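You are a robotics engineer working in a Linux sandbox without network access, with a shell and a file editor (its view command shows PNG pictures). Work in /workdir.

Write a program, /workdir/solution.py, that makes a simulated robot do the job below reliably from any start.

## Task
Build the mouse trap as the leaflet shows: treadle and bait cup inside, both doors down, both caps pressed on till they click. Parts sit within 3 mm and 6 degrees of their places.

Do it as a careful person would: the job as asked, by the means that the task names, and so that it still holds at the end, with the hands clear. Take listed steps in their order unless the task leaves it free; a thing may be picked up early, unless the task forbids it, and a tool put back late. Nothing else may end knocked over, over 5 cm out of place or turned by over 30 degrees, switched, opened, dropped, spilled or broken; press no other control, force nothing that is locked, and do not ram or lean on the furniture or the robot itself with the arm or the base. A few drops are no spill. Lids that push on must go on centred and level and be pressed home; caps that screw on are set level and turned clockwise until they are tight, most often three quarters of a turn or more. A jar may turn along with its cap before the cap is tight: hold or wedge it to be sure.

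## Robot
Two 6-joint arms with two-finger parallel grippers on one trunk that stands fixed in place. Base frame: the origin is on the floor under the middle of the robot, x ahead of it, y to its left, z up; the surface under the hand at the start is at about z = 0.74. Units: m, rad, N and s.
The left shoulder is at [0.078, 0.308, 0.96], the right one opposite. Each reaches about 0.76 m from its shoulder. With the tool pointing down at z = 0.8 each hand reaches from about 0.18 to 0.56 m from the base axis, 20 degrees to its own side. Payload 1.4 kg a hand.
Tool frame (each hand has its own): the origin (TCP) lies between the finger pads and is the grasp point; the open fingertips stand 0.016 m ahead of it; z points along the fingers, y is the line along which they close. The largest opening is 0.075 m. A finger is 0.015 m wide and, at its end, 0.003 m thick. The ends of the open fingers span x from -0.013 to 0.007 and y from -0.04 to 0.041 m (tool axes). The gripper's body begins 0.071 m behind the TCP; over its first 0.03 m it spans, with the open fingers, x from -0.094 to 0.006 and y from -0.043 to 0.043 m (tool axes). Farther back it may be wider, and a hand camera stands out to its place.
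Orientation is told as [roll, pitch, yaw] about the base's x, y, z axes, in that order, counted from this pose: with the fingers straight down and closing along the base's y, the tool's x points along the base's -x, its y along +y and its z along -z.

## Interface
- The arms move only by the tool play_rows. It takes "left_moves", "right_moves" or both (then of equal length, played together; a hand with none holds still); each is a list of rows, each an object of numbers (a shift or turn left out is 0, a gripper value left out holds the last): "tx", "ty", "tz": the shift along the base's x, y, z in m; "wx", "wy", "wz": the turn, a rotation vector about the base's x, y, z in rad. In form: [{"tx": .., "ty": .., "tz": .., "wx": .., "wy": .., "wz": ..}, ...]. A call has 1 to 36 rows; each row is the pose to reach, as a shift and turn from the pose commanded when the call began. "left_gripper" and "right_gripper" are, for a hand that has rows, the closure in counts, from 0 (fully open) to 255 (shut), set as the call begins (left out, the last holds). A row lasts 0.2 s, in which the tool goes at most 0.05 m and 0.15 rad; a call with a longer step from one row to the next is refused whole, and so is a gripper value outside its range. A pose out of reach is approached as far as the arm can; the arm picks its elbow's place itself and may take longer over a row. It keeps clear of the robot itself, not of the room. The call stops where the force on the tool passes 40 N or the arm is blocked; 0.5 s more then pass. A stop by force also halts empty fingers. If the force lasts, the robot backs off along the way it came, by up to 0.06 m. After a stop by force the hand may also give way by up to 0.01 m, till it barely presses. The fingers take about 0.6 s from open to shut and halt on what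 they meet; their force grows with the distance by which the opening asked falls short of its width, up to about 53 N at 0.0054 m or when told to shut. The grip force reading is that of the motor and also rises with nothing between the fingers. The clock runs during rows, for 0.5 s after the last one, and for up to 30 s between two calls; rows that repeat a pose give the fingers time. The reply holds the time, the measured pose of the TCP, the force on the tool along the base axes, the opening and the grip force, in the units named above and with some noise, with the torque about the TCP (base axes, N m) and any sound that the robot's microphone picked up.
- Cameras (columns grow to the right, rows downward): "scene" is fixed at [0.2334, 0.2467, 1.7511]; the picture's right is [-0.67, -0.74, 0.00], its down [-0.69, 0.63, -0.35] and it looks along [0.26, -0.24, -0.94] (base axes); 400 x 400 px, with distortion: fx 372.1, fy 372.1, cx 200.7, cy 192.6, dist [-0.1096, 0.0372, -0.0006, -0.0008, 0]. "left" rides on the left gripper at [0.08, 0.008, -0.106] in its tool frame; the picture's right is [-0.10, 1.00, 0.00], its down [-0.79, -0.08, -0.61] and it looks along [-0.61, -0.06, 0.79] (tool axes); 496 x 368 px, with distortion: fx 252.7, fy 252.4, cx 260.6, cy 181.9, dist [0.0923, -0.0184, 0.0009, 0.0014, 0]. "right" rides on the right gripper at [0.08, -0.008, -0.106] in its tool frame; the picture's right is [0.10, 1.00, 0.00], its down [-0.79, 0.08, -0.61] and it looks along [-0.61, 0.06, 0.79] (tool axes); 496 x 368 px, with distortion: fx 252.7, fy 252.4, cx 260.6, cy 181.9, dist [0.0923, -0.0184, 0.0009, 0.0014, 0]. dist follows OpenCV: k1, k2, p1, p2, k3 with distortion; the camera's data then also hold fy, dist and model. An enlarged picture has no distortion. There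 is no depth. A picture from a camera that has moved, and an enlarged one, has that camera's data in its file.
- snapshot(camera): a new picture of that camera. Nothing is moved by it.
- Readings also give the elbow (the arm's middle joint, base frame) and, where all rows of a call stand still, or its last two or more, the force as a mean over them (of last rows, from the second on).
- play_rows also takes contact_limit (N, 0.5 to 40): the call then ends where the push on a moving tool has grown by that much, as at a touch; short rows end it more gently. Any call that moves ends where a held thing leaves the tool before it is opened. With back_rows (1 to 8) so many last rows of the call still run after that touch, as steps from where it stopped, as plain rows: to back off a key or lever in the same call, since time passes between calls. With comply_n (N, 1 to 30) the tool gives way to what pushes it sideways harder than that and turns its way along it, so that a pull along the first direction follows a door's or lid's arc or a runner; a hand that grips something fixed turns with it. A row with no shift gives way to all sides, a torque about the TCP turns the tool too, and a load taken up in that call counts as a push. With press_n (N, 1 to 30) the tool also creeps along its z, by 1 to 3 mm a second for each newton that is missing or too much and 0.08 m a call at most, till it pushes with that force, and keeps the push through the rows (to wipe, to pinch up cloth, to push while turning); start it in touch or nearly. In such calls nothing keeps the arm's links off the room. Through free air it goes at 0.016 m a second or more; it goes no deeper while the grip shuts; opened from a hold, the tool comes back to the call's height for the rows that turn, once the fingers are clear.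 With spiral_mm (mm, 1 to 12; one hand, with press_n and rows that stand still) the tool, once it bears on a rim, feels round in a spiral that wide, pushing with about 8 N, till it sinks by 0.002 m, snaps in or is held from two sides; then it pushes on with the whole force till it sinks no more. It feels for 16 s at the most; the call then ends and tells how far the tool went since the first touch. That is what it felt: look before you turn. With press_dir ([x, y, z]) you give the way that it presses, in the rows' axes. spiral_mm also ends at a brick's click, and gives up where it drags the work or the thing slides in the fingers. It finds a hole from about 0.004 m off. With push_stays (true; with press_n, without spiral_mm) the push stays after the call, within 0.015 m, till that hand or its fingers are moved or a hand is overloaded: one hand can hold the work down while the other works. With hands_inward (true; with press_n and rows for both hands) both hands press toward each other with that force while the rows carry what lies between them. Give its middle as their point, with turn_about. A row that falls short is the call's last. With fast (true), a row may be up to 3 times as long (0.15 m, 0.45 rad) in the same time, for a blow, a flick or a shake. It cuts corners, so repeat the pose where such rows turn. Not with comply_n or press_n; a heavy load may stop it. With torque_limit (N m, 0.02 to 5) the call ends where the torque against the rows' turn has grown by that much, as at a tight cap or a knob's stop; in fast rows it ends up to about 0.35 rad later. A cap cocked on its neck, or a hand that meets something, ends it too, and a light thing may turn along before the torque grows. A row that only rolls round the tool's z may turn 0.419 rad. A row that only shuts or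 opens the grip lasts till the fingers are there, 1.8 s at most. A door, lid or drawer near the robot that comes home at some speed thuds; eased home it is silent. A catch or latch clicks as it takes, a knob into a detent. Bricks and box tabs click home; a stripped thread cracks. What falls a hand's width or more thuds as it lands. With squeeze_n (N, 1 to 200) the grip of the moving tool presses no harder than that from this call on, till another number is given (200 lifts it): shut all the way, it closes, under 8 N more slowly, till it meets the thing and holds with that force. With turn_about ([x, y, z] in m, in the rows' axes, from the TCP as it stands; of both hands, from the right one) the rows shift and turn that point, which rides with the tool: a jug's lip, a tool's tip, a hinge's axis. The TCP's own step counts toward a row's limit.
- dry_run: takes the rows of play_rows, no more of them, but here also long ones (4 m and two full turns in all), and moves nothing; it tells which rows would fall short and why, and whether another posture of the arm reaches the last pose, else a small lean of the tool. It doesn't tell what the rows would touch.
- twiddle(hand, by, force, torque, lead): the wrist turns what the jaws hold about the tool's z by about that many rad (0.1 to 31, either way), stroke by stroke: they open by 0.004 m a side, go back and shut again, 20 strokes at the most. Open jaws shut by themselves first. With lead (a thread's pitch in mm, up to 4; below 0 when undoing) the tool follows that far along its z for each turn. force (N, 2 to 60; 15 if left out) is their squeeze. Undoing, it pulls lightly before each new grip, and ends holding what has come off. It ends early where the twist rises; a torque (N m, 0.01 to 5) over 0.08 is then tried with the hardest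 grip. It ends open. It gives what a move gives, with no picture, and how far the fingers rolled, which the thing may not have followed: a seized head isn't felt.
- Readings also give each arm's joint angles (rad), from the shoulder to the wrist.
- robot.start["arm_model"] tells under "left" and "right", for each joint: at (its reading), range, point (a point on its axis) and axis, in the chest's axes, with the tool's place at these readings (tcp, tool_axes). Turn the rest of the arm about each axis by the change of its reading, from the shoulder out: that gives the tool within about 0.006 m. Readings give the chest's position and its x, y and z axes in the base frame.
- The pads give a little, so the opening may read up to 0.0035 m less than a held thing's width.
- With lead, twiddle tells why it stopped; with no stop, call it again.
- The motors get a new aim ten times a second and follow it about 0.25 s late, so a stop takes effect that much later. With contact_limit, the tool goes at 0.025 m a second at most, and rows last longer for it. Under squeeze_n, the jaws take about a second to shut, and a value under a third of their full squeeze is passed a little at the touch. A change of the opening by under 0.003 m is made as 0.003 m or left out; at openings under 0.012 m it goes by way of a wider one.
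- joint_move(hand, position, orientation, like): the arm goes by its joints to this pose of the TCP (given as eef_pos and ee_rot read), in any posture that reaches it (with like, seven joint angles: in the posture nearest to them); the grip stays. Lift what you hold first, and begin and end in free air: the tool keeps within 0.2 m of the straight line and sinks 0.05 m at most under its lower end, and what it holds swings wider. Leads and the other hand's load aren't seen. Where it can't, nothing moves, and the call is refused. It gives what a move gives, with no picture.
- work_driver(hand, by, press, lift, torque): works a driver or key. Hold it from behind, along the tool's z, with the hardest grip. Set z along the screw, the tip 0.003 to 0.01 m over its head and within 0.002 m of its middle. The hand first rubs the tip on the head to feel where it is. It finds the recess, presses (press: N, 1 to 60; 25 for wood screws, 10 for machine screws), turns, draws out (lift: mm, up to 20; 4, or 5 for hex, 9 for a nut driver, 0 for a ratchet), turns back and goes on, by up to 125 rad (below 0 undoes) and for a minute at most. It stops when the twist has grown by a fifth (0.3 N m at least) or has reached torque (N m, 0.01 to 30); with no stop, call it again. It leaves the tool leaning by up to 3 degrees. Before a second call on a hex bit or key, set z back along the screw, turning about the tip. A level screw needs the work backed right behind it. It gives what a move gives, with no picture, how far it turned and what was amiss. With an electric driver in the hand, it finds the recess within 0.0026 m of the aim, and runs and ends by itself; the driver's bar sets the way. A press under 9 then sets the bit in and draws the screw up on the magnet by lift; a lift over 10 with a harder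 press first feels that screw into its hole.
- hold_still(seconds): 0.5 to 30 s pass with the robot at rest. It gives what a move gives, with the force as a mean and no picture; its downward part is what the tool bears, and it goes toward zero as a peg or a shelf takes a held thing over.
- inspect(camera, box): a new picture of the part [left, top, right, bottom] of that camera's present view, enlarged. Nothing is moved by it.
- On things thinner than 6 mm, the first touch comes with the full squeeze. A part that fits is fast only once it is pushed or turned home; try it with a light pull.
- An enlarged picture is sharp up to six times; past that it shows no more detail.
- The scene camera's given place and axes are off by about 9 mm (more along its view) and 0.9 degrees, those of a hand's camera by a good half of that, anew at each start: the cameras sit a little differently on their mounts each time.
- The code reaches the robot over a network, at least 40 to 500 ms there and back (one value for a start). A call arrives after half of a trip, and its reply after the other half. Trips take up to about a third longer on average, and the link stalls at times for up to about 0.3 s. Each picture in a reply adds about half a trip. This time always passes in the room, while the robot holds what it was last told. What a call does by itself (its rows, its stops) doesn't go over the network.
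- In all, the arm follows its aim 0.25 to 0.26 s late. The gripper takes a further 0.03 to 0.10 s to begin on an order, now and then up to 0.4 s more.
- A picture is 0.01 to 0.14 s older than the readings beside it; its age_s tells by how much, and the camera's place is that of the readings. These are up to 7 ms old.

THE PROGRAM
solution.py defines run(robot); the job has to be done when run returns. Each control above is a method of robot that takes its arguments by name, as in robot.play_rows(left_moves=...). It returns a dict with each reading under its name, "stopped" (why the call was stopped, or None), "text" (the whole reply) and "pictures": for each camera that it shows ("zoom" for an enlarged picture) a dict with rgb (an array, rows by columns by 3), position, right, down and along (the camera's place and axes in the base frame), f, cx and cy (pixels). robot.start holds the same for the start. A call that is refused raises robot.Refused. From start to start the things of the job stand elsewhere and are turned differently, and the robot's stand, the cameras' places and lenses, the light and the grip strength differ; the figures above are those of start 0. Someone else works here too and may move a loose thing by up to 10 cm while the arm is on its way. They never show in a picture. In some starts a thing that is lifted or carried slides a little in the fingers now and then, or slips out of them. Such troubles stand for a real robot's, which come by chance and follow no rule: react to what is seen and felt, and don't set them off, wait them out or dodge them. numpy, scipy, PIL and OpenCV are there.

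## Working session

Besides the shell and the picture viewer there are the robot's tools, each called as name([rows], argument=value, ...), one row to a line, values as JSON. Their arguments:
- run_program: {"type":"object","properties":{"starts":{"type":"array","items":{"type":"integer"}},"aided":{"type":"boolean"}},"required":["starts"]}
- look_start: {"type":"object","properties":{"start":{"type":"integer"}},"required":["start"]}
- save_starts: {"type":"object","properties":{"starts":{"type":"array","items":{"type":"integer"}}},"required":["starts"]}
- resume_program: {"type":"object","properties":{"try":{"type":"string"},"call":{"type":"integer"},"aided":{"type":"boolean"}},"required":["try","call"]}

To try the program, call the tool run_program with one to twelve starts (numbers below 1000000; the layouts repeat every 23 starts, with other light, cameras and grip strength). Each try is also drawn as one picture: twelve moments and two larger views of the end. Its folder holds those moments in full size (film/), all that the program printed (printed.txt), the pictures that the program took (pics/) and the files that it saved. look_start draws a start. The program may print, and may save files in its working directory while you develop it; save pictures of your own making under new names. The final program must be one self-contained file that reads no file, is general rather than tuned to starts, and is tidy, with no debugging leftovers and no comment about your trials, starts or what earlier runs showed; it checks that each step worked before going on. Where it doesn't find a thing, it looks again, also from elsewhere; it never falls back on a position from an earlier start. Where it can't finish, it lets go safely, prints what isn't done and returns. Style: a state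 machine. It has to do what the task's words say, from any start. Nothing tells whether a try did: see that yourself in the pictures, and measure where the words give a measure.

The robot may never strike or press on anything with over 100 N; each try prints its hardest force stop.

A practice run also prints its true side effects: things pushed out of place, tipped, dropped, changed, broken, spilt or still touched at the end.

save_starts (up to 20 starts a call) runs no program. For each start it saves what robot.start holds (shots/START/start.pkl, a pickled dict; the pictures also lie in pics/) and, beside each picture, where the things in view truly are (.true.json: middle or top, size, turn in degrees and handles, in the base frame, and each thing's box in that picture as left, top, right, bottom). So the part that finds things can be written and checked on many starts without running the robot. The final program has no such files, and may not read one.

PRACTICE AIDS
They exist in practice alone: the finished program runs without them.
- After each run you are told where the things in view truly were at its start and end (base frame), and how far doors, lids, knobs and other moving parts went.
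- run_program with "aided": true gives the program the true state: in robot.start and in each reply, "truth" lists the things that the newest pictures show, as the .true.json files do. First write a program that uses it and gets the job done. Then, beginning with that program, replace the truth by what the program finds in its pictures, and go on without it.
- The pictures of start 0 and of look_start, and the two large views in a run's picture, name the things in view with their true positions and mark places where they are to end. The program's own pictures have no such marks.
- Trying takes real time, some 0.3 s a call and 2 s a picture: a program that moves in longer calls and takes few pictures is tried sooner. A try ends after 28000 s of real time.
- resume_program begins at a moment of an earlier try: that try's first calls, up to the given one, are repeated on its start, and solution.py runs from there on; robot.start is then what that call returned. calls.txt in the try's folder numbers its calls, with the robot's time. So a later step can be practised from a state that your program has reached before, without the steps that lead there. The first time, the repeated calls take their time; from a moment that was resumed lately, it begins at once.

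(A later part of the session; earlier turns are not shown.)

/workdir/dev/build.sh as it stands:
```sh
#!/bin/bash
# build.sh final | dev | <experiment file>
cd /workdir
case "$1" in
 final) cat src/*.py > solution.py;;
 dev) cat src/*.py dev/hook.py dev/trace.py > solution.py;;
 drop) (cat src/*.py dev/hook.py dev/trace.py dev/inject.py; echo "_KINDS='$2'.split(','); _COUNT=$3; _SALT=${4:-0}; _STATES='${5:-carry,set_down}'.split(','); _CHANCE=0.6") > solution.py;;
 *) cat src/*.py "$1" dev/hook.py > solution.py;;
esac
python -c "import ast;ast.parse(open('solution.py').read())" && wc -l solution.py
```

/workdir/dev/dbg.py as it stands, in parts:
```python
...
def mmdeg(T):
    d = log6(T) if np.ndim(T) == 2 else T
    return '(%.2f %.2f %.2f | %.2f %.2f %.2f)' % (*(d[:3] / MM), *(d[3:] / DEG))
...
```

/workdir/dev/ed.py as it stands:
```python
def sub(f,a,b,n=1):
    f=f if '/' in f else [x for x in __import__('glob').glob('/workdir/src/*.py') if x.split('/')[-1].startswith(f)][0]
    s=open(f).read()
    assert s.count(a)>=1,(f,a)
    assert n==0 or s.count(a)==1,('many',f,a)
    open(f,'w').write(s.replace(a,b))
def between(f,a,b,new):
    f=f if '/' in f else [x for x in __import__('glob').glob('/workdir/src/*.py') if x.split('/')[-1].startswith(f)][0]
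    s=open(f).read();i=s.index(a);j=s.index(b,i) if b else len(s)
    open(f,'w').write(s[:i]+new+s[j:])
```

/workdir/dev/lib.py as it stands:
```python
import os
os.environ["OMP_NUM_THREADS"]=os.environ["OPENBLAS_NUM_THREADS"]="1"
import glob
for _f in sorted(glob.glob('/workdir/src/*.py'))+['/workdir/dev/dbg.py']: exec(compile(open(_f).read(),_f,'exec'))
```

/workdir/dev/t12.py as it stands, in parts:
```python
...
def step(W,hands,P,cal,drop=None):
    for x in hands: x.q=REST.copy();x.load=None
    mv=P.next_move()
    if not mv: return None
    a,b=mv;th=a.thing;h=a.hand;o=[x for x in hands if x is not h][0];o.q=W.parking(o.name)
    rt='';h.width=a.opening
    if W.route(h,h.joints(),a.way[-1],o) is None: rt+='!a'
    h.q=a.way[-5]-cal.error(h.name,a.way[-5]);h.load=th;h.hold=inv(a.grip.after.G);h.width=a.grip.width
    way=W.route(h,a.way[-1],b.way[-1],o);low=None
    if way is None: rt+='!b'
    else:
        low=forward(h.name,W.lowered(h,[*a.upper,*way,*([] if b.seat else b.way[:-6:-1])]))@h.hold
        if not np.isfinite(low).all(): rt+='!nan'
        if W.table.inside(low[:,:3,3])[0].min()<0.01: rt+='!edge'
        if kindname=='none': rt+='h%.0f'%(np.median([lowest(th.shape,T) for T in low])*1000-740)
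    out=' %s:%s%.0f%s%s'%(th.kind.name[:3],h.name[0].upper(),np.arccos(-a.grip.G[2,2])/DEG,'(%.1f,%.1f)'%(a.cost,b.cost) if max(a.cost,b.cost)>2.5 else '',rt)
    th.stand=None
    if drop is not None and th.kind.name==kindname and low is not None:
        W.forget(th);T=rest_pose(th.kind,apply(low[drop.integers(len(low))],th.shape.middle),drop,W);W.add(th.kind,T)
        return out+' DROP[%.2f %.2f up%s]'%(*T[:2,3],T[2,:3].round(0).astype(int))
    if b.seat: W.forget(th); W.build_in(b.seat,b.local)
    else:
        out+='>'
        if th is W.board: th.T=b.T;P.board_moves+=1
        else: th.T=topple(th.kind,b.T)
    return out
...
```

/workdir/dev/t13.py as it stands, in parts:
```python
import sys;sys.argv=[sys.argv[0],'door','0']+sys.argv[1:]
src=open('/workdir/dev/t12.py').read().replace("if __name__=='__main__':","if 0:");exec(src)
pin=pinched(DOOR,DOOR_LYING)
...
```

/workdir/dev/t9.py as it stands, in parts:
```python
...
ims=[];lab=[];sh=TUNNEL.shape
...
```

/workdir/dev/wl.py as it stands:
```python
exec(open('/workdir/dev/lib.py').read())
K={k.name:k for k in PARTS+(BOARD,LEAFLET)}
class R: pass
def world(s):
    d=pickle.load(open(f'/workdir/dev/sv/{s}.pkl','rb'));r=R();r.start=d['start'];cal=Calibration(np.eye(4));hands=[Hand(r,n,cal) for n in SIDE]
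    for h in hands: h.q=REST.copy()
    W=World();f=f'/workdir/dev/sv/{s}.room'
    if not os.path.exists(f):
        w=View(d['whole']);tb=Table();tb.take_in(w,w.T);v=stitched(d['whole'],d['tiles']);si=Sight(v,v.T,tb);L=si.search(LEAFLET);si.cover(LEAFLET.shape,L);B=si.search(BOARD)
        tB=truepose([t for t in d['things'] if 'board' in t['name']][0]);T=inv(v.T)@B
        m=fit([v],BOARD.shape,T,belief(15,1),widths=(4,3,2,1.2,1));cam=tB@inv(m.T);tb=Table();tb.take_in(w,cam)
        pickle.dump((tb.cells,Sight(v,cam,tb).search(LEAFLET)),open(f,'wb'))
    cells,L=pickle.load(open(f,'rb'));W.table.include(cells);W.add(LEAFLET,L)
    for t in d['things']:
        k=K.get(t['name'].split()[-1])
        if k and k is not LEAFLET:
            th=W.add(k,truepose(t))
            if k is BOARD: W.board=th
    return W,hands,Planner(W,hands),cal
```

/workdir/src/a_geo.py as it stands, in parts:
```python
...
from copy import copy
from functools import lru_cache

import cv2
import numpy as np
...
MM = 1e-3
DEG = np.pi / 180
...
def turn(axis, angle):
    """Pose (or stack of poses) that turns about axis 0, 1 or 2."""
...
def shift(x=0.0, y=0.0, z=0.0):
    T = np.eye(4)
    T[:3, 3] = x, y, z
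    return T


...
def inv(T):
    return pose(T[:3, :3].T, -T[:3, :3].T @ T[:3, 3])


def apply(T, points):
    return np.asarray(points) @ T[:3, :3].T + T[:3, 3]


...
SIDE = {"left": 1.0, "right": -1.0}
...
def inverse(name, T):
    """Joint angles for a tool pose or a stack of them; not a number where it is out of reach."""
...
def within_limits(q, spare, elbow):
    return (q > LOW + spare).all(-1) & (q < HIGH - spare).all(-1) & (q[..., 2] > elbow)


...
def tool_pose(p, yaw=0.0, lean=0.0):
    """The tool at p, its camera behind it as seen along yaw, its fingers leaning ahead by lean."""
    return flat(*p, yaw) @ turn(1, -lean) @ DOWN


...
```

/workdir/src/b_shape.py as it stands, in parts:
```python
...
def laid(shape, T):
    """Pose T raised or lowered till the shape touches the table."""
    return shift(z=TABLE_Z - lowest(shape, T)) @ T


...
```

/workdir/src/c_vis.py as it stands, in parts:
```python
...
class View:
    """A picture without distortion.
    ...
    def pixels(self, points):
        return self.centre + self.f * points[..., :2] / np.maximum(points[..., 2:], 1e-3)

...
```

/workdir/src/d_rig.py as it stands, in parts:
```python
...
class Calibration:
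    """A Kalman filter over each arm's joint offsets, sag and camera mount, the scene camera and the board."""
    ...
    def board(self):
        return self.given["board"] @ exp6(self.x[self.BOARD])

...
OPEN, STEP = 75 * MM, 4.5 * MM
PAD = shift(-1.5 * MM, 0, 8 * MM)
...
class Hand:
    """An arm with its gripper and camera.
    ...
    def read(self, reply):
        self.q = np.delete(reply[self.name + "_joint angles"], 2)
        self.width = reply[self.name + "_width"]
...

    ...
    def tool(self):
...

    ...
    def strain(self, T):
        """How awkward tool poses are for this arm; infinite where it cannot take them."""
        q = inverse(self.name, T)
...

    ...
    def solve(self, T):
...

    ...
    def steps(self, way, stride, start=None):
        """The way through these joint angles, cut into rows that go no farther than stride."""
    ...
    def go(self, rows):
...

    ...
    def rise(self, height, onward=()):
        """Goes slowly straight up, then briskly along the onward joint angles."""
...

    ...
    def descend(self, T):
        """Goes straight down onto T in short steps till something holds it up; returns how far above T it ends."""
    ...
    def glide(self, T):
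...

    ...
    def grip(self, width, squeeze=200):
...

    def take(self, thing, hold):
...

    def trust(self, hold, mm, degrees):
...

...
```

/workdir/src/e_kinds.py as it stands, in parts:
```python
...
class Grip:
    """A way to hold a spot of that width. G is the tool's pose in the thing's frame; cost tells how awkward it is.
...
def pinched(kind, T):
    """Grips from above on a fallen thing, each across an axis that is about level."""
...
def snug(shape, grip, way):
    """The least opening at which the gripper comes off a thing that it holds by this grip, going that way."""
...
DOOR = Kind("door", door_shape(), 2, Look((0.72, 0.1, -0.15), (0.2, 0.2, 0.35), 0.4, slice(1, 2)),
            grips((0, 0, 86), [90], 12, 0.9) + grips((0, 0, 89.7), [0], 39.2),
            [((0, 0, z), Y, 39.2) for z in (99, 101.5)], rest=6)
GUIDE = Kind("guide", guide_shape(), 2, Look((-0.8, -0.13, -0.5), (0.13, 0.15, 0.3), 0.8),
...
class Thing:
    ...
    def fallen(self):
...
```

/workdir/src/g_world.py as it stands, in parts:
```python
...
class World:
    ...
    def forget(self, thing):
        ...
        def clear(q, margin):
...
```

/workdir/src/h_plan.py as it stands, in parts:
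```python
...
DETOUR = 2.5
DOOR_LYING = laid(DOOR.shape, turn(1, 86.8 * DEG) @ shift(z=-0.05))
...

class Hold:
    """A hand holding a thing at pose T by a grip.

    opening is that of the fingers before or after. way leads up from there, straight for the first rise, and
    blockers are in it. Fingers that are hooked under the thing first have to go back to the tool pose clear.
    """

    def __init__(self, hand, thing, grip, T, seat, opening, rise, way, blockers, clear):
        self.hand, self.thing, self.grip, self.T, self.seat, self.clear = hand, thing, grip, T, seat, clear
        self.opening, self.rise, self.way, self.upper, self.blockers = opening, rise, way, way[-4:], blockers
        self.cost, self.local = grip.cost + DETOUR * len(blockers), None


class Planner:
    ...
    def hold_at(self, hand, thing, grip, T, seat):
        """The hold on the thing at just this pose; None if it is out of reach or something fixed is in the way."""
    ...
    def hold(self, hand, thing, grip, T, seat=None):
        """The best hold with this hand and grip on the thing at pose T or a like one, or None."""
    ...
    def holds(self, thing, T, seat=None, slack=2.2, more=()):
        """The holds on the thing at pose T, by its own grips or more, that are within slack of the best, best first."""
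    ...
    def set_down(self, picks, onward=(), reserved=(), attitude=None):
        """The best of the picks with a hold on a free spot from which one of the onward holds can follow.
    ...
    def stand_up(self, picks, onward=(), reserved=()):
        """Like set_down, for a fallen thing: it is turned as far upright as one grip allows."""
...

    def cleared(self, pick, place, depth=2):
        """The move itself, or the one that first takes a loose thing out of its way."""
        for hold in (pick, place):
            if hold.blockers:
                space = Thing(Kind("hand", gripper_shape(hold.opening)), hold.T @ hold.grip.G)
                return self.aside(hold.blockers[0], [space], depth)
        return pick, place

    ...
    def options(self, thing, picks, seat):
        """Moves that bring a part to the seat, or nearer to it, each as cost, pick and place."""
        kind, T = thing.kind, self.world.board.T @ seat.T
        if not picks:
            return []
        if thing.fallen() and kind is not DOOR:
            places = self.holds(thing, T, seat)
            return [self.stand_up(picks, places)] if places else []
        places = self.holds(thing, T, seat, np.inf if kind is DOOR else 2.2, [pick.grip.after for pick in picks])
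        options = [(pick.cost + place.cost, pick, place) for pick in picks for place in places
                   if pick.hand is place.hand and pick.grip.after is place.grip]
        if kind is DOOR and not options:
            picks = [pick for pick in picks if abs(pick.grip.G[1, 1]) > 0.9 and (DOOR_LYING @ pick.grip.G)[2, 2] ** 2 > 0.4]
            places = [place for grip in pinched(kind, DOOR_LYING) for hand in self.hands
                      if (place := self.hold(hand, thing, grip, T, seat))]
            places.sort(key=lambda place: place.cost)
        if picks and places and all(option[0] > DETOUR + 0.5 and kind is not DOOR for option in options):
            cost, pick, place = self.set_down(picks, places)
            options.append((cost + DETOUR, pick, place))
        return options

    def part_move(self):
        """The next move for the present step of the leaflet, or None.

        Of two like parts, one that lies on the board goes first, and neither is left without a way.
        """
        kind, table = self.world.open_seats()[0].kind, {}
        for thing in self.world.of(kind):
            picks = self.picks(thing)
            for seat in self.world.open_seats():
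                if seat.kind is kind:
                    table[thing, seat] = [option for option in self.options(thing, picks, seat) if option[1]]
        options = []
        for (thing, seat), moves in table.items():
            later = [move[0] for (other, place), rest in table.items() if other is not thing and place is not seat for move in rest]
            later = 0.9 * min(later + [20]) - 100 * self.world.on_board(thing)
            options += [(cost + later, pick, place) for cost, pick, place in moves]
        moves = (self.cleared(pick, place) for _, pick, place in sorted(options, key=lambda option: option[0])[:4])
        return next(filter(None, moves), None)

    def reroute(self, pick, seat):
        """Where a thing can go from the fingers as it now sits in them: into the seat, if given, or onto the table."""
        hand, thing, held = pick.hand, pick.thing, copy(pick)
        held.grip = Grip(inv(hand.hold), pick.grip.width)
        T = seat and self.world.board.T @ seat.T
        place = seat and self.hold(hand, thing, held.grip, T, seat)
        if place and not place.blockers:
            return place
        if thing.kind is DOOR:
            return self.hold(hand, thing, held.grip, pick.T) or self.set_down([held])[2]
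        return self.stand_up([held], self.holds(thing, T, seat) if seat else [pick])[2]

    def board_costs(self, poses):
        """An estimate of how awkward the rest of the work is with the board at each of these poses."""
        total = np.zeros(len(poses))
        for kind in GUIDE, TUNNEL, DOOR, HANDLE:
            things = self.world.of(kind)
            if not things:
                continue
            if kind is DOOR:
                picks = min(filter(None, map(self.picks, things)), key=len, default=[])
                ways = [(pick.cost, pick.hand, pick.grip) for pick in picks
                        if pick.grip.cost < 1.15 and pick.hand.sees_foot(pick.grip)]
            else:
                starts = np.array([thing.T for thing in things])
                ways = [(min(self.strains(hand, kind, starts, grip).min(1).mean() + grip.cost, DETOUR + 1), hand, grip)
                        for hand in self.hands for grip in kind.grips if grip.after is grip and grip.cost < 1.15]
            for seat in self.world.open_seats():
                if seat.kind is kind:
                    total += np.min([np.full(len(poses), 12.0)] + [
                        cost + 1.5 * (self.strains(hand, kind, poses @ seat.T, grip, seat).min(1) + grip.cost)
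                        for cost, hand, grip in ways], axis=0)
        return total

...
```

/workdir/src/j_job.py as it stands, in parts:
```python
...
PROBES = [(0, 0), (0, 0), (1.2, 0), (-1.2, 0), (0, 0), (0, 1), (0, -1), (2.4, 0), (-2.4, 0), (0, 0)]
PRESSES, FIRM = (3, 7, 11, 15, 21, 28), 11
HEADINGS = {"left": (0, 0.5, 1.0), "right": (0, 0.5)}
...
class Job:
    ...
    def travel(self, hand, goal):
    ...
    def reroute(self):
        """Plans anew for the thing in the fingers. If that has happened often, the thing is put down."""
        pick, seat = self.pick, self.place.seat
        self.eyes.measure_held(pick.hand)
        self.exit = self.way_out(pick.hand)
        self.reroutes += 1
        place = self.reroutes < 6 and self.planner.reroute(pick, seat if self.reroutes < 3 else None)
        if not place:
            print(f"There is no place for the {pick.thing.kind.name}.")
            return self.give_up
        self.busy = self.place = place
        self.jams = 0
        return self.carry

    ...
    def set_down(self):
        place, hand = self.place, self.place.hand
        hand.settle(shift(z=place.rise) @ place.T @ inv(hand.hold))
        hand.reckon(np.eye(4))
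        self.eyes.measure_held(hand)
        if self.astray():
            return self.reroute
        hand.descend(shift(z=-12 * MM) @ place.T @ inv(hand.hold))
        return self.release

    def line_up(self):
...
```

```bash
cd /workdir; cat > dev/x_pivot.py <<'E'

def run(robot):
    side = 'right' if robot.start['right_width'] < 0.045 else 'left'
    def say(tag, r):
        p = robot.snapshot(camera='scene')
        t = [(np.round(t['centre'], 3).tolist(), np.round(t['size'], 3).tolist()) for t in p.get('truth', []) if 'door' in t['name'] and 'rack' not in t['name'] and 'guide' not in t['name']]
        print(tag, 'w %.1f' % (r[side + '_width'] * 1000), 'f', r[side + '_finger_force'], r[side + '_eef_pos'], r[side + '_ee_rot'], r['stopped'], t)
        cv2.imwrite('p_%s.png' % tag, robot.snapshot(camera=side)['pictures'][side]['rgb'][::-1, ::-1, ::-1])
    say('start', robot.start)
    say('up', robot.play_rows(**{side + '_moves': [{'tz': 0.008 * k} for k in range(1, 15)]}))
    for n in 20, 12, 8, 6, 4, 3, 2, 1.5, 1:
        say('n%s' % n, robot.play_rows(**{side + '_moves': [{'tz': 0}] * 8, side + '_gripper': 255}, squeeze_n=n))
    say('firm', robot.play_rows(**{side + '_moves': [{'tz': 0}] * 8, side + '_gripper': 255}, squeeze_n=200))
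E
dev/build.sh dev/x_pivot.py
```

```text
2753 solution.py
```

resume_program(try="019_start50", call=514, aided=true)

```text
start 50: the program ran to its end; ended at 660 s after 35 calls; force stops 0; side effects: mt door2 is still touched; picture: runs/022_start50/film.png
truly, at the start (base frame, m): trap board middle [0.436, -0.109, 0.784], turned 84.0 degrees; trap treadle middle [0.411, 0.1, 0.754], turned 48.0 degrees; bait cup middle [0.427, 0.211, 0.752], turned 170.0 degrees; mesh tunnel middle [0.749, 0.229, 0.77], turned 153.0 degrees; carrying handle middle [0.711, -0.396, 0.759], turned 26.0 degrees; door guide middle [0.499, 0.306, 0.779], turned -113.0 degrees; drop door middle [0.56, -0.351, 0.797], turned -90.0 degrees; door guide middle [0.534, 0.121, 0.779], turned -113.0 degrees; push cap middle [0.44, -0.256, 0.748], turned -60.0 degrees; push cap middle [0.356, -0.304, 0.748], turned -29.0 degrees
truly, at the end (base frame, m): trap board middle [0.437, -0.109, 0.784], turned 84.0 degrees; trap treadle middle [0.435, -0.133, 0.768], turned 84.0 degrees; bait cup middle [0.441, -0.072, 0.766], turned 135.0 degrees; mesh tunnel middle [0.437, -0.11, 0.784], turned 84.0 degrees; carrying handle middle [0.711, -0.396, 0.759], turned 26.0 degrees; door guide middle [0.429, -0.188, 0.793], turned -96.0 degrees; drop door middle [0.429, -0.189, 0.805], turned -96.0 degrees; door guide middle [0.445, -0.031, 0.793], turned -96.0 degrees; drop door middle [0.454, -0.332, 0.854], turned 159.0 degrees; push cap middle [0.44, -0.256, 0.748], turned -60.0 degrees; mouse trap leaflet middle [0.739, -0.079, 0.873], turned -93.0 degrees
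start w 38.7 f 51.7 [0.4061, -0.3097, 0.76] [0.066, -0.64, -0.525] None [([0.429, -0.189, 0.805], [0.012, 0.062, 0.102]), ([0.456, -0.332, 0.744], [0.012, 0.062, 0.102])]
up w 38.7 f 52.2 [0.4047, -0.3099, 0.87] [0.063, -0.637, -0.522] None [([0.429, -0.189, 0.805], [0.012, 0.062, 0.102]), ([0.454, -0.332, 0.853], [0.012, 0.062, 0.102])]
n20 w 39.0 f 21.7 [0.4053, -0.3093, 0.8708] [0.061, -0.635, -0.52] None [([0.429, -0.189, 0.805], [0.012, 0.062, 0.102]), ([0.455, -0.332, 0.854], [0.012, 0.062, 0.102])]
n12 w 39.3 f 11.5 [0.4052, -0.3094, 0.8708] [0.061, -0.635, -0.52] None [([0.429, -0.189, 0.805], [0.012, 0.062, 0.102]), ([0.455, -0.332, 0.854], [0.012, 0.062, 0.102])]
n8 w 39.3 f 12.3 [0.4052, -0.3094, 0.8708] [0.061, -0.635, -0.52] None [([0.429, -0.189, 0.805], [0.012, 0.062, 0.102]), ([0.455, -0.332, 0.854], [0.012, 0.062, 0.102])]
n6 w 39.5 f 6.8 [0.4051, -0.3096, 0.8707] [0.061, -0.635, -0.52] None [([0.429, -0.189, 0.805], [0.012, 0.062, 0.102]), ([0.455, -0.332, 0.854], [0.012, 0.062, 0.102])]
n4 w 39.5 f 6.5 [0.4051, -0.3096, 0.8707] [0.061, -0.635, -0.52] None [([0.429, -0.189, 0.805], [0.012, 0.062, 0.102]), ([0.455, -0.332, 0.854], [0.012, 0.062, 0.102])]
n3 w 39.5 f 6.6 [0.405, -0.3096, 0.8707] [0.061, -0.635, -0.52] None [([0.429, -0.189, 0.805], [0.012, 0.062, 0.102]), ([0.455, -0.332, 0.854], [0.012, 0.062, 0.102])]
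n2 w 39.5 f 5.4 [0.405, -0.3097, 0.8706] [0.061, -0.635, -0.52] None [([0.429, -0.189, 0.805], [0.012, 0.062, 0.102]), ([0.455, -0.332, 0.854], [0.012, 0.062, 0.102])]
n1.5 w 39.5 f 5.2 [0.4049, -0.3097, 0.8706] [0.061, -0.635, -0.52] None [([0.429, -0.189, 0.805], [0.012, 0.062, 0.102]), ([0.455, -0.332, 0.854], [0.012, 0.062, 0.102])]
n1 w 39.5 f 4.8 [0.4042, -0.3096, 0.8707] [0.061, -0.634, -0.52] None [([0.429, -0.189, 0.805], [0.012, 0.062, 0.102]), ([0.454, -0.332, 0.854], [0.012, 0.062, 0.102])]
firm w 38.7 f 47.8 [0.4043, -0.3095, 0.8709] [0.06, -0.633, -0.518] None [([0.429, -0.189, 0.805], [0.012, 0.062, 0.102]), ([0.454, -0.332, 0.854], [0.012, 0.062, 0.102])]
calls 35 cpu 1
```

```bash
cd /workdir; cat > dev/x_pivot.py <<'E'

def run(robot):
    side = 'right'
    st = dict(robot.start); st['pictures'] = {n: robot.snapshot(camera=n)["pictures"][n] for n in SIDE}
    robot.start = st
    h = Hand(robot, side, Calibration(np.eye(4))); ims = []
    def say(tag):
        p = robot.snapshot(camera='scene')
        t = [(np.round(t['centre'], 3).tolist()) for t in p.get('truth', []) if 'door' in t['name'] and 'guide' not in t['name']][-1:]
        print(tag, 'w %.1f' % (h.width * 1000), h.tool()[:3, 3].round(3), t)
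        v = View(p['pictures']['scene']); uv = v.pixels(apply(inv(v.T), h.tool()[:3, 3]))
        ims.append(robot.snapshot(camera=side)['pictures'][side]['rgb'][::-1, ::-1, ::-1])
    h.rise(0.12); say('up')
    P = lambda x, z: tool_pose((0.46 + x * 0.95, -0.43 - x * 0.31, 0.74 + z), -0.32, 58 * DEG) @ inv(PAD)
    h.travel([h.solve(P(0, 0.17)), h.solve(P(0, 0.125))], 0.02); say('over')
    h.grip(0, 3)
    for x, z in (-0.01, 0.1), (-0.03, 0.09), (-0.05, 0.08), (-0.07, 0.065):
        h.glide(P(x, z)); say('z%s' % z)
    h.grip(0, 200); h.rise(0.06); say('end')
    cv2.imwrite('a.png', np.vstack([np.hstack(ims[1:4]), np.hstack(ims[4:7])]))
E
dev/build.sh dev/x_pivot.py
```

```text
2760 solution.py
```

resume_program(try="019_start50", call=514, aided=true)

```text
start 50: the program ran to its end; ended at 658 s after 25 calls; force stops 0; side effects: mt door2 is still touched; picture: runs/023_start50/film.png
truly, at the start (base frame, m): trap board middle [0.436, -0.109, 0.784], turned 84.0 degrees; trap treadle middle [0.411, 0.1, 0.754], turned 48.0 degrees; bait cup middle [0.427, 0.211, 0.752], turned 170.0 degrees; mesh tunnel middle [0.749, 0.229, 0.77], turned 153.0 degrees; carrying handle middle [0.711, -0.396, 0.759], turned 26.0 degrees; door guide middle [0.499, 0.306, 0.779], turned -113.0 degrees; drop door middle [0.56, -0.351, 0.797], turned -90.0 degrees; door guide middle [0.534, 0.121, 0.779], turned -113.0 degrees; push cap middle [0.44, -0.256, 0.748], turned -60.0 degrees; push cap middle [0.356, -0.304, 0.748], turned -29.0 degrees
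truly, at the end (base frame, m): trap board middle [0.437, -0.109, 0.784], turned 84.0 degrees; trap treadle middle [0.435, -0.133, 0.768], turned 84.0 degrees; bait cup middle [0.441, -0.072, 0.766], turned 135.0 degrees; mesh tunnel middle [0.437, -0.11, 0.784], turned 84.0 degrees; carrying handle middle [0.711, -0.396, 0.759], turned 26.0 degrees; door guide middle [0.429, -0.188, 0.793], turned -96.0 degrees; drop door middle [0.429, -0.189, 0.805], turned -96.0 degrees; door guide middle [0.445, -0.031, 0.793], turned -96.0 degrees; drop door middle [0.447, -0.421, 0.88], turned -26.0 degrees
up w 38.7 [ 0.398 -0.31   0.873] [[0.455, -0.332, 0.864]]
over w 38.7 [ 0.451 -0.428  0.869] [[0.513, -0.444, 0.883]]
z0.1 w 39.5 [ 0.442 -0.424  0.843] [[0.504, -0.44, 0.857]]
z0.09 w 39.5 [ 0.423 -0.418  0.832] [[0.484, -0.434, 0.844]]
z0.08 w 39.5 [ 0.405 -0.412  0.822] [[0.466, -0.428, 0.834]]
z0.065 w 39.5 [ 0.385 -0.406  0.808] [[0.446, -0.421, 0.819]]
end w 38.7 [ 0.386 -0.405  0.868] [[0.447, -0.421, 0.88]]
calls 25 cpu 1
```

View /workdir/runs/023_start50/a.png

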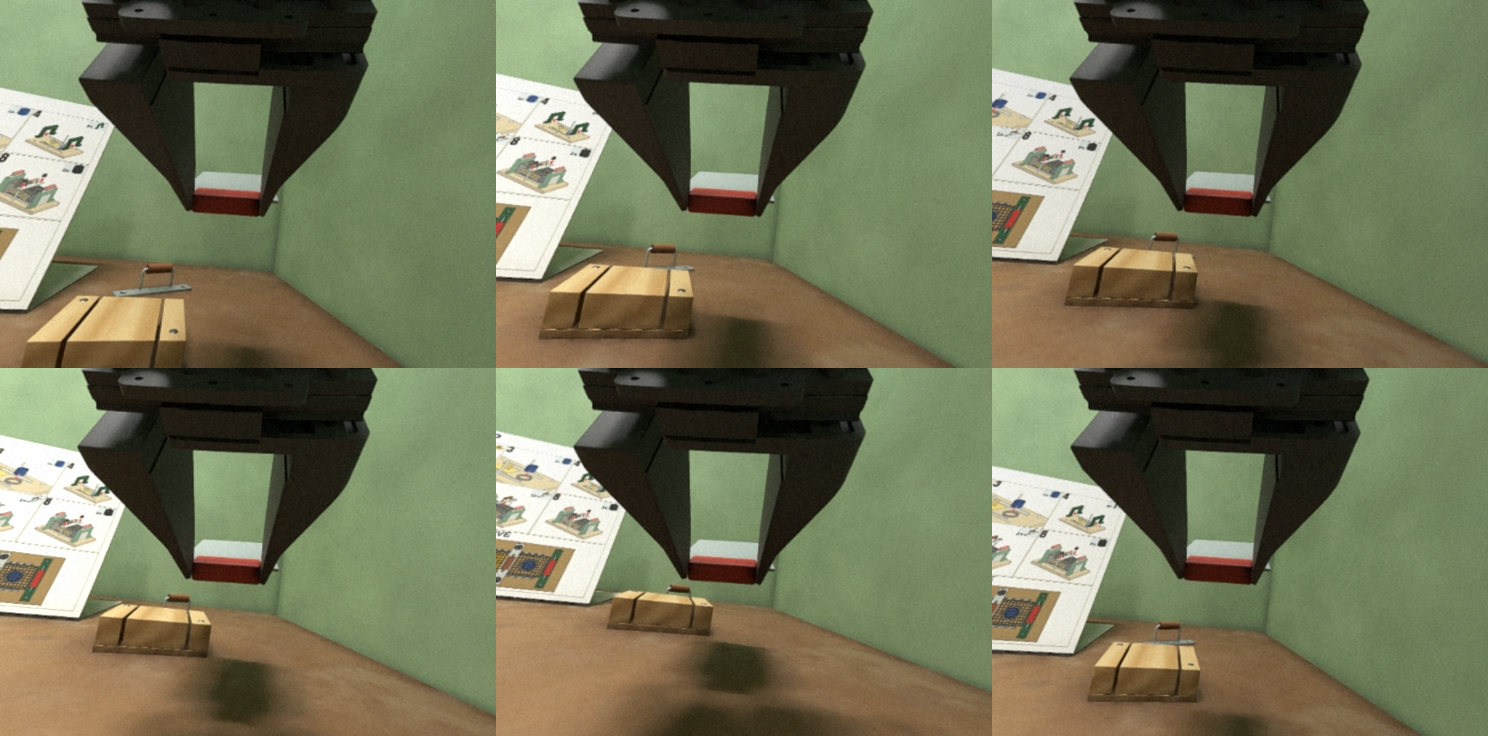

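```bash
cd /workdir; cat > dev/t14.py <<'E'
exec(open('/workdir/dev/lib.py').read())
for xy in (0.36,-0.42),(0.42,-0.42),(0.3,-0.42):
  for yaw in range(-180,180,15):
    q=inverse('right',np.array([tool_pose((xy[0]+d*np.cos(yaw*DEG),xy[1]+d*np.sin(yaw*DEG),0.74+z),yaw*DEG,-54*DEG) for d,z in((0,0.13),(0.06,0.07))]))
    if within_limits(q,0.08,0.7).all(): print(xy,yaw,q[0].round(2),q[1].round(2))
E
python dev/t14.py
```

```text
(0.36, -0.42) -150 [-0.89  0.3   2.48  0.16  0.64  1.83] [-1.13  0.59  2.4   0.26  0.63  1.43]
(0.36, -0.42) -135 [-0.9   0.48  2.17  0.64  0.64  1.38] [-1.09  0.76  2.05  0.73  0.69  1.08]
(0.36, -0.42) -120 [-0.87  0.67  1.88  1.03  0.7   1.02] [-1.02  0.93  1.69  1.1   0.78  0.82]
(0.36, -0.42) -105 [-0.82  0.83  1.6   1.34  0.81  0.76] [-0.94  1.11  1.33  1.41  0.89  0.63]
(0.36, -0.42) 60 [ 0.05  0.85  1.57  1.37  2.32 -0.74] [ 0.17  1.13  1.29  1.44  2.24 -0.61]
(0.36, -0.42) 75 [ 0.1   0.68  1.85  1.07  2.43 -1.  ] [ 0.25  0.95  1.66  1.13  2.35 -0.8 ]
(0.36, -0.42) 90 [ 0.13  0.5   2.14  0.68  2.5  -1.35] [ 0.32  0.77  2.01  0.77  2.45 -1.05]
(0.36, -0.42) 105 [ 0.13  0.32  2.45  0.2   2.5  -1.79] [ 0.37  0.61  2.37  0.31  2.51 -1.4 ]
(0.42, -0.42) -135 [-0.76  0.55  2.04  0.51  0.63  1.62] [-0.93  0.79  1.95  0.6   0.64  1.32]
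(0.42, -0.42) -120 [-0.75  0.75  1.7   0.99  0.66  1.2 ] [-0.89  0.99  1.53  1.08  0.72  0.99]
(0.42, -0.42) 75 [ 0.09  0.86  1.51  1.21  2.43 -1.02] [ 0.22  1.12  1.28  1.31  2.37 -0.84]
(0.42, -0.42) 90 [ 0.11  0.66  1.86  0.78  2.5  -1.38] [ 0.27  0.9   1.73  0.87  2.46 -1.13]
(0.42, -0.42) 105 [ 0.11  0.47  2.2   0.27  2.5  -1.83] [ 0.3   0.7   2.14  0.35  2.51 -1.51]
(0.3, -0.42) -165 [-1.09  0.07  2.8  -0.03  0.66  1.94] [-1.42  0.49  2.71  0.09  0.64  1.39]
(0.3, -0.42) -150 [-1.1   0.26  2.52  0.43  0.63  1.48] [-1.36  0.62  2.39  0.53  0.69  1.07]
(0.3, -0.42) -135 [-1.07  0.45  2.26  0.81  0.68  1.1 ] [-1.27  0.76  2.1   0.86  0.78  0.83]
(0.3, -0.42) -120 [-1.02  0.61  2.01  1.1   0.78  0.83] [-1.18  0.89  1.81  1.13  0.87  0.66]
(0.3, -0.42) -105 [-0.95  0.74  1.79  1.32  0.89  0.62] [-1.07  1.03  1.52  1.37  0.98  0.51]
(0.3, -0.42) 60 [ 0.06  0.67  1.91  1.21  2.31 -0.73] [ 0.2   0.96  1.68  1.25  2.22 -0.59]
(0.3, -0.42) 75 [ 0.12  0.53  2.14  0.95  2.42 -0.97] [ 0.3   0.82  1.96  0.99  2.32 -0.75]
(0.3, -0.42) 90 [ 0.17  0.35  2.4   0.62  2.49 -1.29] [ 0.4   0.68  2.26  0.69  2.41 -0.95]
(0.3, -0.42) 105 [ 0.17  0.16  2.68  0.19  2.51 -1.72] [ 0.47  0.54  2.56  0.31  2.48 -1.23]
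```

```bash
cd /workdir; sed -i 's/P = lambda x, z: .*/P = lambda x, z: tool_pose((0.38, -0.45 - x, 0.74 + z), 85 * DEG, -56 * DEG) @ inv(PAD)/; s/(-0.07, 0.065)/(-0.07, 0.068)/' dev/x_pivot.py; dev/build.sh dev/x_pivot.py
```

```text
2760 solution.py
```

resume_program(try="019_start50", call=514, aided=true)

```text
start 50: the program ran to its end; ended at 661 s after 25 calls; force stops 0; side effects: mt door2 is still touched; picture: runs/024_start50/film.png
truly, at the start (base frame, m): trap board middle [0.436, -0.109, 0.784], turned 84.0 degrees; trap treadle middle [0.411, 0.1, 0.754], turned 48.0 degrees; bait cup middle [0.427, 0.211, 0.752], turned 170.0 degrees; mesh tunnel middle [0.749, 0.229, 0.77], turned 153.0 degrees; carrying handle middle [0.711, -0.396, 0.759], turned 26.0 degrees; door guide middle [0.499, 0.306, 0.779], turned -113.0 degrees; drop door middle [0.56, -0.351, 0.797], turned -90.0 degrees; door guide middle [0.534, 0.121, 0.779], turned -113.0 degrees; push cap middle [0.44, -0.256, 0.748], turned -60.0 degrees; push cap middle [0.356, -0.304, 0.748], turned -29.0 degrees
truly, at the end (base frame, m): trap board middle [0.433, -0.096, 0.784], turned 84.0 degrees; trap treadle middle [0.431, -0.12, 0.768], turned 84.0 degrees; bait cup middle [0.437, -0.059, 0.766], turned 136.0 degrees; mesh tunnel middle [0.433, -0.095, 0.784], turned 84.0 degrees; carrying handle middle [0.711, -0.396, 0.759], turned 26.0 degrees; door guide middle [0.424, -0.175, 0.793], turned -96.0 degrees; drop door middle [0.424, -0.174, 0.805], turned -96.0 degrees; door guide middle [0.442, -0.017, 0.793], turned -96.0 degrees; drop door middle [0.385, -0.413, 0.832], turned -91.0 degrees; push cap middle [0.356, -0.304, 0.748], turned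 -29.0 degrees
up w 38.7 [ 0.398 -0.31   0.873] [[0.455, -0.332, 0.864]]
over w 38.7 [ 0.38  -0.444  0.871] [[0.384, -0.457, 0.818]]
z0.1 w 39.5 [ 0.38  -0.434  0.847] [[0.384, -0.448, 0.794]]
z0.09 w 39.5 [ 0.381 -0.415  0.841] [[0.385, -0.437, 0.791]]
z0.08 w 39.5 [ 0.381 -0.396  0.831] [[0.386, -0.428, 0.786]]
z0.068 w 39.5 [ 0.387 -0.377  0.82 ] [[0.393, -0.416, 0.781]]
end w 38.7 [ 0.381 -0.374  0.873] [[0.385, -0.413, 0.832]]
calls 25 cpu 1
```

View /workdir/runs/024_start50/a.png

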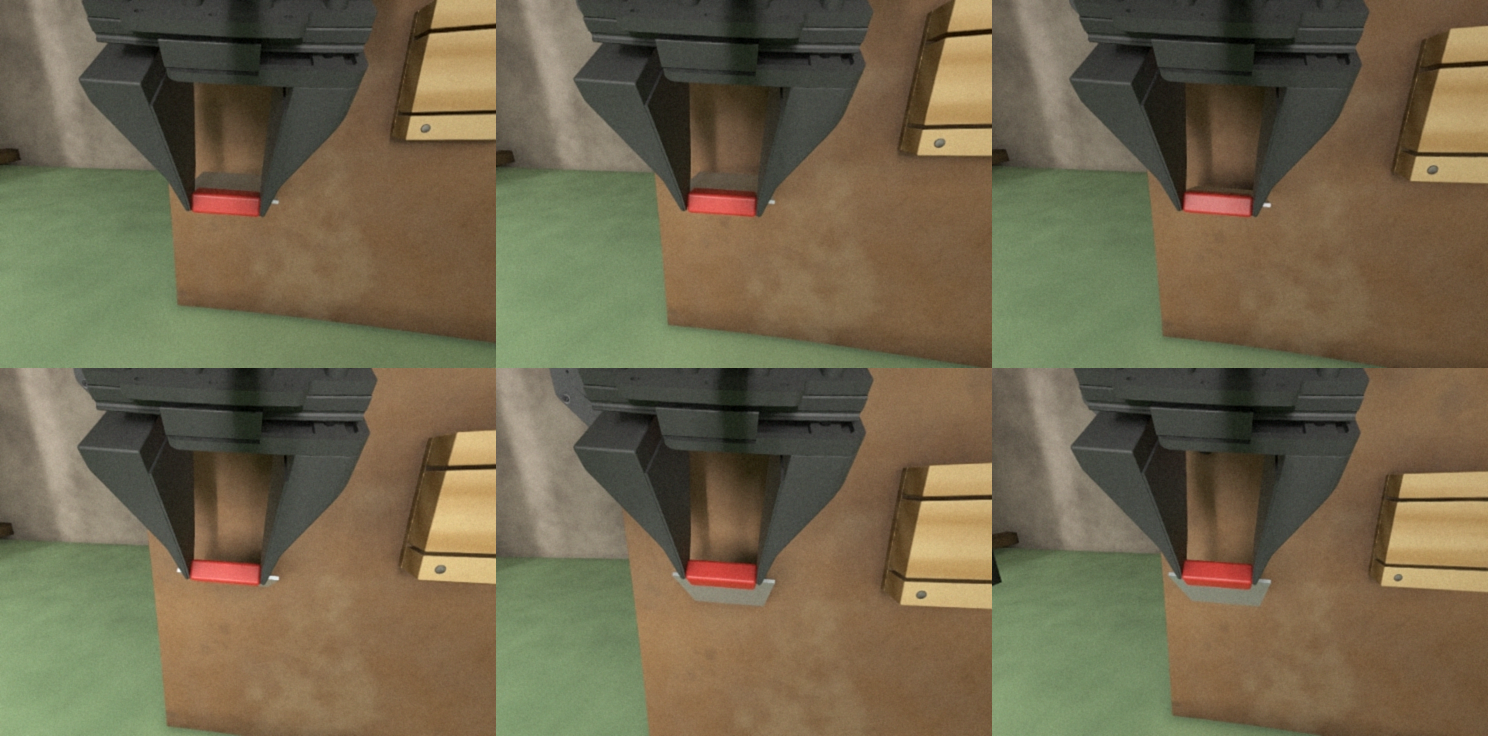

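```bash
cd /workdir/dev; cat > p1.py <<'E'
from ed import *
sub('e_',"[((0, 0, z), Y, 39.2) for z in (99, 101.5)], rest=6)","[((0, 0, 99), Y, 39.2), ((0, 0, 76), Y, 62), ((0, 0, 50), Y, 62)], rest=6)")
sub('h_','''class Hold:
''','''def pivoting(grip):
    """How a door that is held askew by its top is swung in the fingers: its poses before and after, and the new grip."""
    sign = np.sign(grip.G[0, 2])
    start, end = (laid(DOOR.shape, shift(-sign * drag) @ turn(1, -sign * tilt * DEG)) for drag, tilt in ((0, 8), (0.022, 52)))
    pad = shift(*(grip.G @ PAD)[:3, 3])
    return start, end, Grip(pad @ turn(1, sign * 44 * DEG) @ inv(pad) @ grip.G, grip.width)


def pivots(grip):
    return grip.G[2, 3] > 0.088 and abs(grip.G[1, 1]) > 0.95 and -0.85 < grip.G[2, 2] < -0.42


class Hold:
''')
sub('h_','''Fingers that are hooked under the thing first have to go back to the tool pose clear.
''','''Fingers that are hooked under the thing first have to go back to the tool pose clear.
    Where a door is swung in the fingers, swung is the hold that this leads to and onward the one in its seat.
''')
sub('h_','''        self.cost, self.local = grip.cost + DETOUR * len(blockers), None
''','''        self.cost, self.local, self.swung, self.onward = grip.cost + DETOUR * len(blockers), None, None, None
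''')
sub('h_','''    def cleared(self, pick, place, depth=2):''','''    def pivot(self, pick, seat):
        """Like set_down, for a door that is swung in the fingers on its way to the seat."""
        hand, thing, world = pick.hand, pick.thing, self.world
        start, end, grip = pivoting(pick.grip)
        onward = self.hold(hand, thing, grip, world.board.T @ seat.T, seat)
        spots = self.spots(np.arange(0, 360, 15) * DEG)
        room = world.room(thing.shape, spots @ end, [one for one in world.things if one is not thing])
        costs = (hand.strain(spots @ start @ pick.grip.G) + hand.strain(spots @ end @ grip.G) + 12 * np.maximum(0.11 - room, 0)
                 + 1.5 * np.linalg.norm(spots[:, :2, 3] - thing.T[:2, 3], axis=1) + np.where(room > 0.025, 0, np.inf))
        for n in np.argsort(costs)[:150 if onward else 0]:
            swung = np.isfinite(costs[n]) and self.hold_at(hand, thing, grip, spots[n] @ end, None)
            place = swung and not swung.blockers and self.hold_at(hand, thing, pick.grip, spots[n] @ start, None)
            if place and not place.blockers:
                place.swung, place.onward = swung, onward
                return pick.cost + costs[n] + onward.cost, pick, place
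        return np.inf, None, None

    def door_detours(self, picks, seat):
        """Moves for a door that cannot go straight to the seat: it is swung in the fingers, or first laid down for that."""
        thing, onward = picks[0].thing, []
        swings = (self.pivot(pick, seat) for pick in picks if pivots(pick.grip))
        options = list(islice((option for option in swings if option[1]), 2))
        if options:
            return options
        for hand, grip in product(self.hands, filter(pivots, pinched(DOOR, DOOR_LYING))):
            if place := self.hold(hand, thing, pivoting(grip)[2], self.world.board.T @ seat.T, seat):
                place.grip = grip
                onward.append(place)
        picks = [pick for pick in picks if abs(pick.grip.G[1, 1]) > 0.9 and (DOOR_LYING @ pick.grip.G)[2, 2] ** 2 > 0.4]
        if not picks or not onward:
            return []
        cost, pick, place = self.set_down(picks, sorted(onward, key=lambda place: place.cost + place.grip.cost))
        return [(cost + DETOUR, pick, place)]

    def cleared(self, pick, place, depth=2):''')
between('h_','        places = self.holds(thing, T, seat, np.inf if kind is DOOR','    def part_move','''        taken = [pick.grip.after for pick in picks if not thing.fallen() or pick.grip.G[2, 2] < -0.85]
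        places = self.holds(thing, T, seat, np.inf if kind is DOOR else 2.2, taken)
        options = [(pick.cost + place.cost, pick, place) for pick in picks for place in places
                   if pick.hand is place.hand and pick.grip.after is place.grip]
        if kind is DOOR:
            return options or self.door_detours(picks, seat)
        if places and all(option[0] > DETOUR + 0.5 for option in options):
            cost, pick, place = self.set_down(picks, places)
            options.append((cost + DETOUR, pick, place))
        return options

''')
between('h_','        T = seat and self.world.board.T @ seat.T','    def board_costs','''        T = seat and self.world.board.T @ seat.T
        if seat and thing.kind is DOOR and pivots(held.grip) and (place := self.pivot(held, seat)[2]):
            return place
        place = seat and self.hold(hand, thing, held.grip, T, seat)
        if place and not place.blockers:
            return place
        if thing.kind is DOOR:
            return self.hold(hand, thing, held.grip, pick.T) or self.set_down([held])[2]
        return self.stand_up([held], self.holds(thing, T, seat) if seat else [pick])[2]

''')
sub('a_','from functools import lru_cache\n','from functools import lru_cache\nfrom itertools import islice, product\n')
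sub('j_','''        hand.descend(shift(z=-12 * MM) @ place.T @ inv(hand.hold))
        return self.release
''','''        if place.swung:
            return self.pivot
        hand.descend(shift(z=-12 * MM) @ place.T @ inv(hand.hold))
        return self.release

    def pivot(self):
        """Swings a door in the lightly shut fingers, its foot on the table, till it lies along them."""
        place, swung, hand = self.place, self.place.swung, self.place.hand
        start = place.T @ inv(hand.hold)
        sweep = (swung.T @ swung.grip.G - place.T @ place.grip.G)[:3, 3]
        hand.descend(shift(z=3 * MM) @ start)
        hand.grip(0, LIGHT)
        way = [shift(*sweep * [share, share, (share + 3 * share ** 2) / 4]) @ start for share in np.linspace(0, 1, 7)]
        hand.go(hand.steps([hand.solve(T) for T in way + way[-1:] * 2], STEP))
        hand.grip(0)
        hand.take(place.thing, inv(way[-1]) @ swung.T)
        hand.trust(hand.hold, 2, 3)
        self.pick, self.place, self.busy = swung, place.onward, place.onward
        return self.lift
''')
sub('j_','pick, seat = self.pick, self.place.seat\n','pick, seat = self.pick, (self.place.onward or self.place).seat\n')
sub('j_','PRESSES, FIRM = (3, 7, 11, 15, 21, 28), 11','PRESSES, FIRM, LIGHT = (3, 7, 11, 15, 21, 28), 11, 3')
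sub('/workdir/dev/t12.py',"    if b.seat: W.forget(th)","    if b.swung: out+='~%.0f'%(np.arccos(-b.swung.grip.G[2,2])/DEG);b=b.onward\n    if b.seat: W.forget(th)")
E
python p1.py; python - <<'E'
exec(open('/workdir/dev/lib.py').read())
for g in filter(pivots,pinched(DOOR,DOOR_LYING)):
    a,b,n=pivoting(g);print((g.G@PAD)[:3,3]/MM,np.degrees(np.arctan2(-g.G[2,0],-g.G[2,2])).round(),np.degrees(np.arctan2(-n.G[2,0],-n.G[2,2])).round(),mmdeg(inv(a@g.G)@b@n.G),round(g.cost,2),snug(DOOR.shape,n,tuple(b[2,:3].round(2))),snug(DOOR.shape,n,(0,0,1)))
E
(python t12.py door 4 0 1 2 > a.txt 2>&1 &) ; timeout 500 python t12.py door 4 3 4 5 ; cat a.txt
```

```text
[-3.5382  0.     99.1978] 51.0 7.0 (77.22 0.00 -52.65 | 0.00 -0.00 0.00) 0.28 0.039200000000000006 0.039200000000000006
[-3.7096  0.     99.2074] 56.0 12.0 (72.41 0.00 -59.08 | 0.00 -0.00 0.00) 0.3 0.039200000000000006 0.039200000000000006
[-3.8364  0.     99.2145] 63.0 19.0 (64.74 0.00 -67.40 | 0.00 -0.00 0.00) 0.31 0.039200000000000006 0.039200000000000006
[-5.7857  0.     99.3235] -63.0 -19.0 (-65.76 0.00 -66.34 | 0.00 0.00 0.00) 0.46 0.039200000000000006 0.039200000000000006
[-6.3552  0.     99.3553] -51.0 -7.0 (-78.34 0.00 -50.86 | 0.00 0.00 0.00) 0.51 0.039200000000000006 0.039200000000000006
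[-6.4564  0.     99.361 ] -44.0 0.0 (-83.98 0.00 -40.86 | 0.00 0.00 0.00) 0.52 0.039200000000000006 0.039200000000000006
[-6.4057  0.     99.3581] -38.0 6.0 (-87.78 0.00 -31.90 | 0.00 0.00 0.00) 0.51 0.039200000000000006 0.039200000000000006
3 0 23s  doo:R12 DROP[0.64 -0.17 up[-1  0  0]] doo:R12 STUCK
3 1 19s  doo:R12 doo:R24 DROP[0.42 -0.29 up[-1  0  0]] STUCK
3 2 40s  doo:R12 DROP[0.45 -0.00 up[-1  0  0]] doo:R12 doo:L111> doo:L51~7
3 3 24s  doo:R12 doo:R24 DROP[0.46 -0.17 up[-1  0  0]] han:R12> doo:L44~0
4 0 21s  doo:R24 DROP[0.53 -0.20 up[-1  0  0]] doo:R44~0 doo:R24
4 1 13s  doo:R24 doo:R24 DROP[0.58 -0.29 up[-1  0  0]] STUCK
4 2 44s  doo:R24 DROP[0.45 -0.26 up[-1  0  0]] doo:R24 doo:R92> doo:R111> doo:R44~0
4 3 11s  doo:R24 doo:R24 DROP[0.50 -0.16 up[-1  0  0]] STUCK
5 0 69s  doo:R0 DROP[0.27 -0.20 up[-1  0  0]] doo:R12 doo:R136> doo:L56~12
5 1 46s  doo:R0 doo:R24 DROP[0.49 0.00 up[-1  0  0]] STUCK
5 2 55s  doo:R0 DROP[0.58 -0.15 up[-1  0  0]] doo:R24 doo:R82> doo:R38~6
5 3 108s  doo:R0 doo:R24 DROP[0.44 -0.36 up[-1  0  0]] doo:R82> doo:L82> doo:L51~7
0 0 45s  doo:R24 DROP[0.52 -0.11 up[-1  0  0]] doo:R24 doo:R99> doo:R38~6
0 1 28s  doo:R24 doo:R24 DROP[0.47 -0.07 up[-1  0  0]] STUCK
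0 2 47s  doo:R24 DROP[0.46 -0.26 up[-1  0  0]] doo:R24 doo:R82> doo:R38~6
0 3 65s  doo:R24 doo:R24 DROP[0.50 -0.05 up[-1  0  0]] doo:L63> doo:L99> doo:L56~12
1 0 62s  doo:R24 DROP[0.58 -0.09 up[-1  0  0]] doo:R24 cap:R12> doo:R63> doo:R63> doo:R63> doo:R63> doo:R63> doo:R63> STUCK
1 1 43s  doo:R24 doo:R24 DROP[0.49 -0.27 up[-1  0  0]] doo:R44> doo:L99> doo:L56~12
1 2 21s  doo:R24 DROP[0.49 -0.19 up[-1  0  0]] doo:R24 doo:R51~7
1 3 41s  doo:R24 doo:R24 DROP[0.53 -0.14 up[-1  0  0]] doo:R136> doo:L56~12
2 0 44s  doo:R24 DROP[0.57 -0.29 up[-1  0  0]] doo:R24 doo:R99> doo:R44~0
2 1 36s  doo:R24 doo:R24 DROP[0.56 -0.09 up[-1  0  0]] doo:R82> doo:R38~6
2 2 35s  doo:R24 DROP[0.62 -0.32 up[-1  0  0]] doo:R24 STUCK
```

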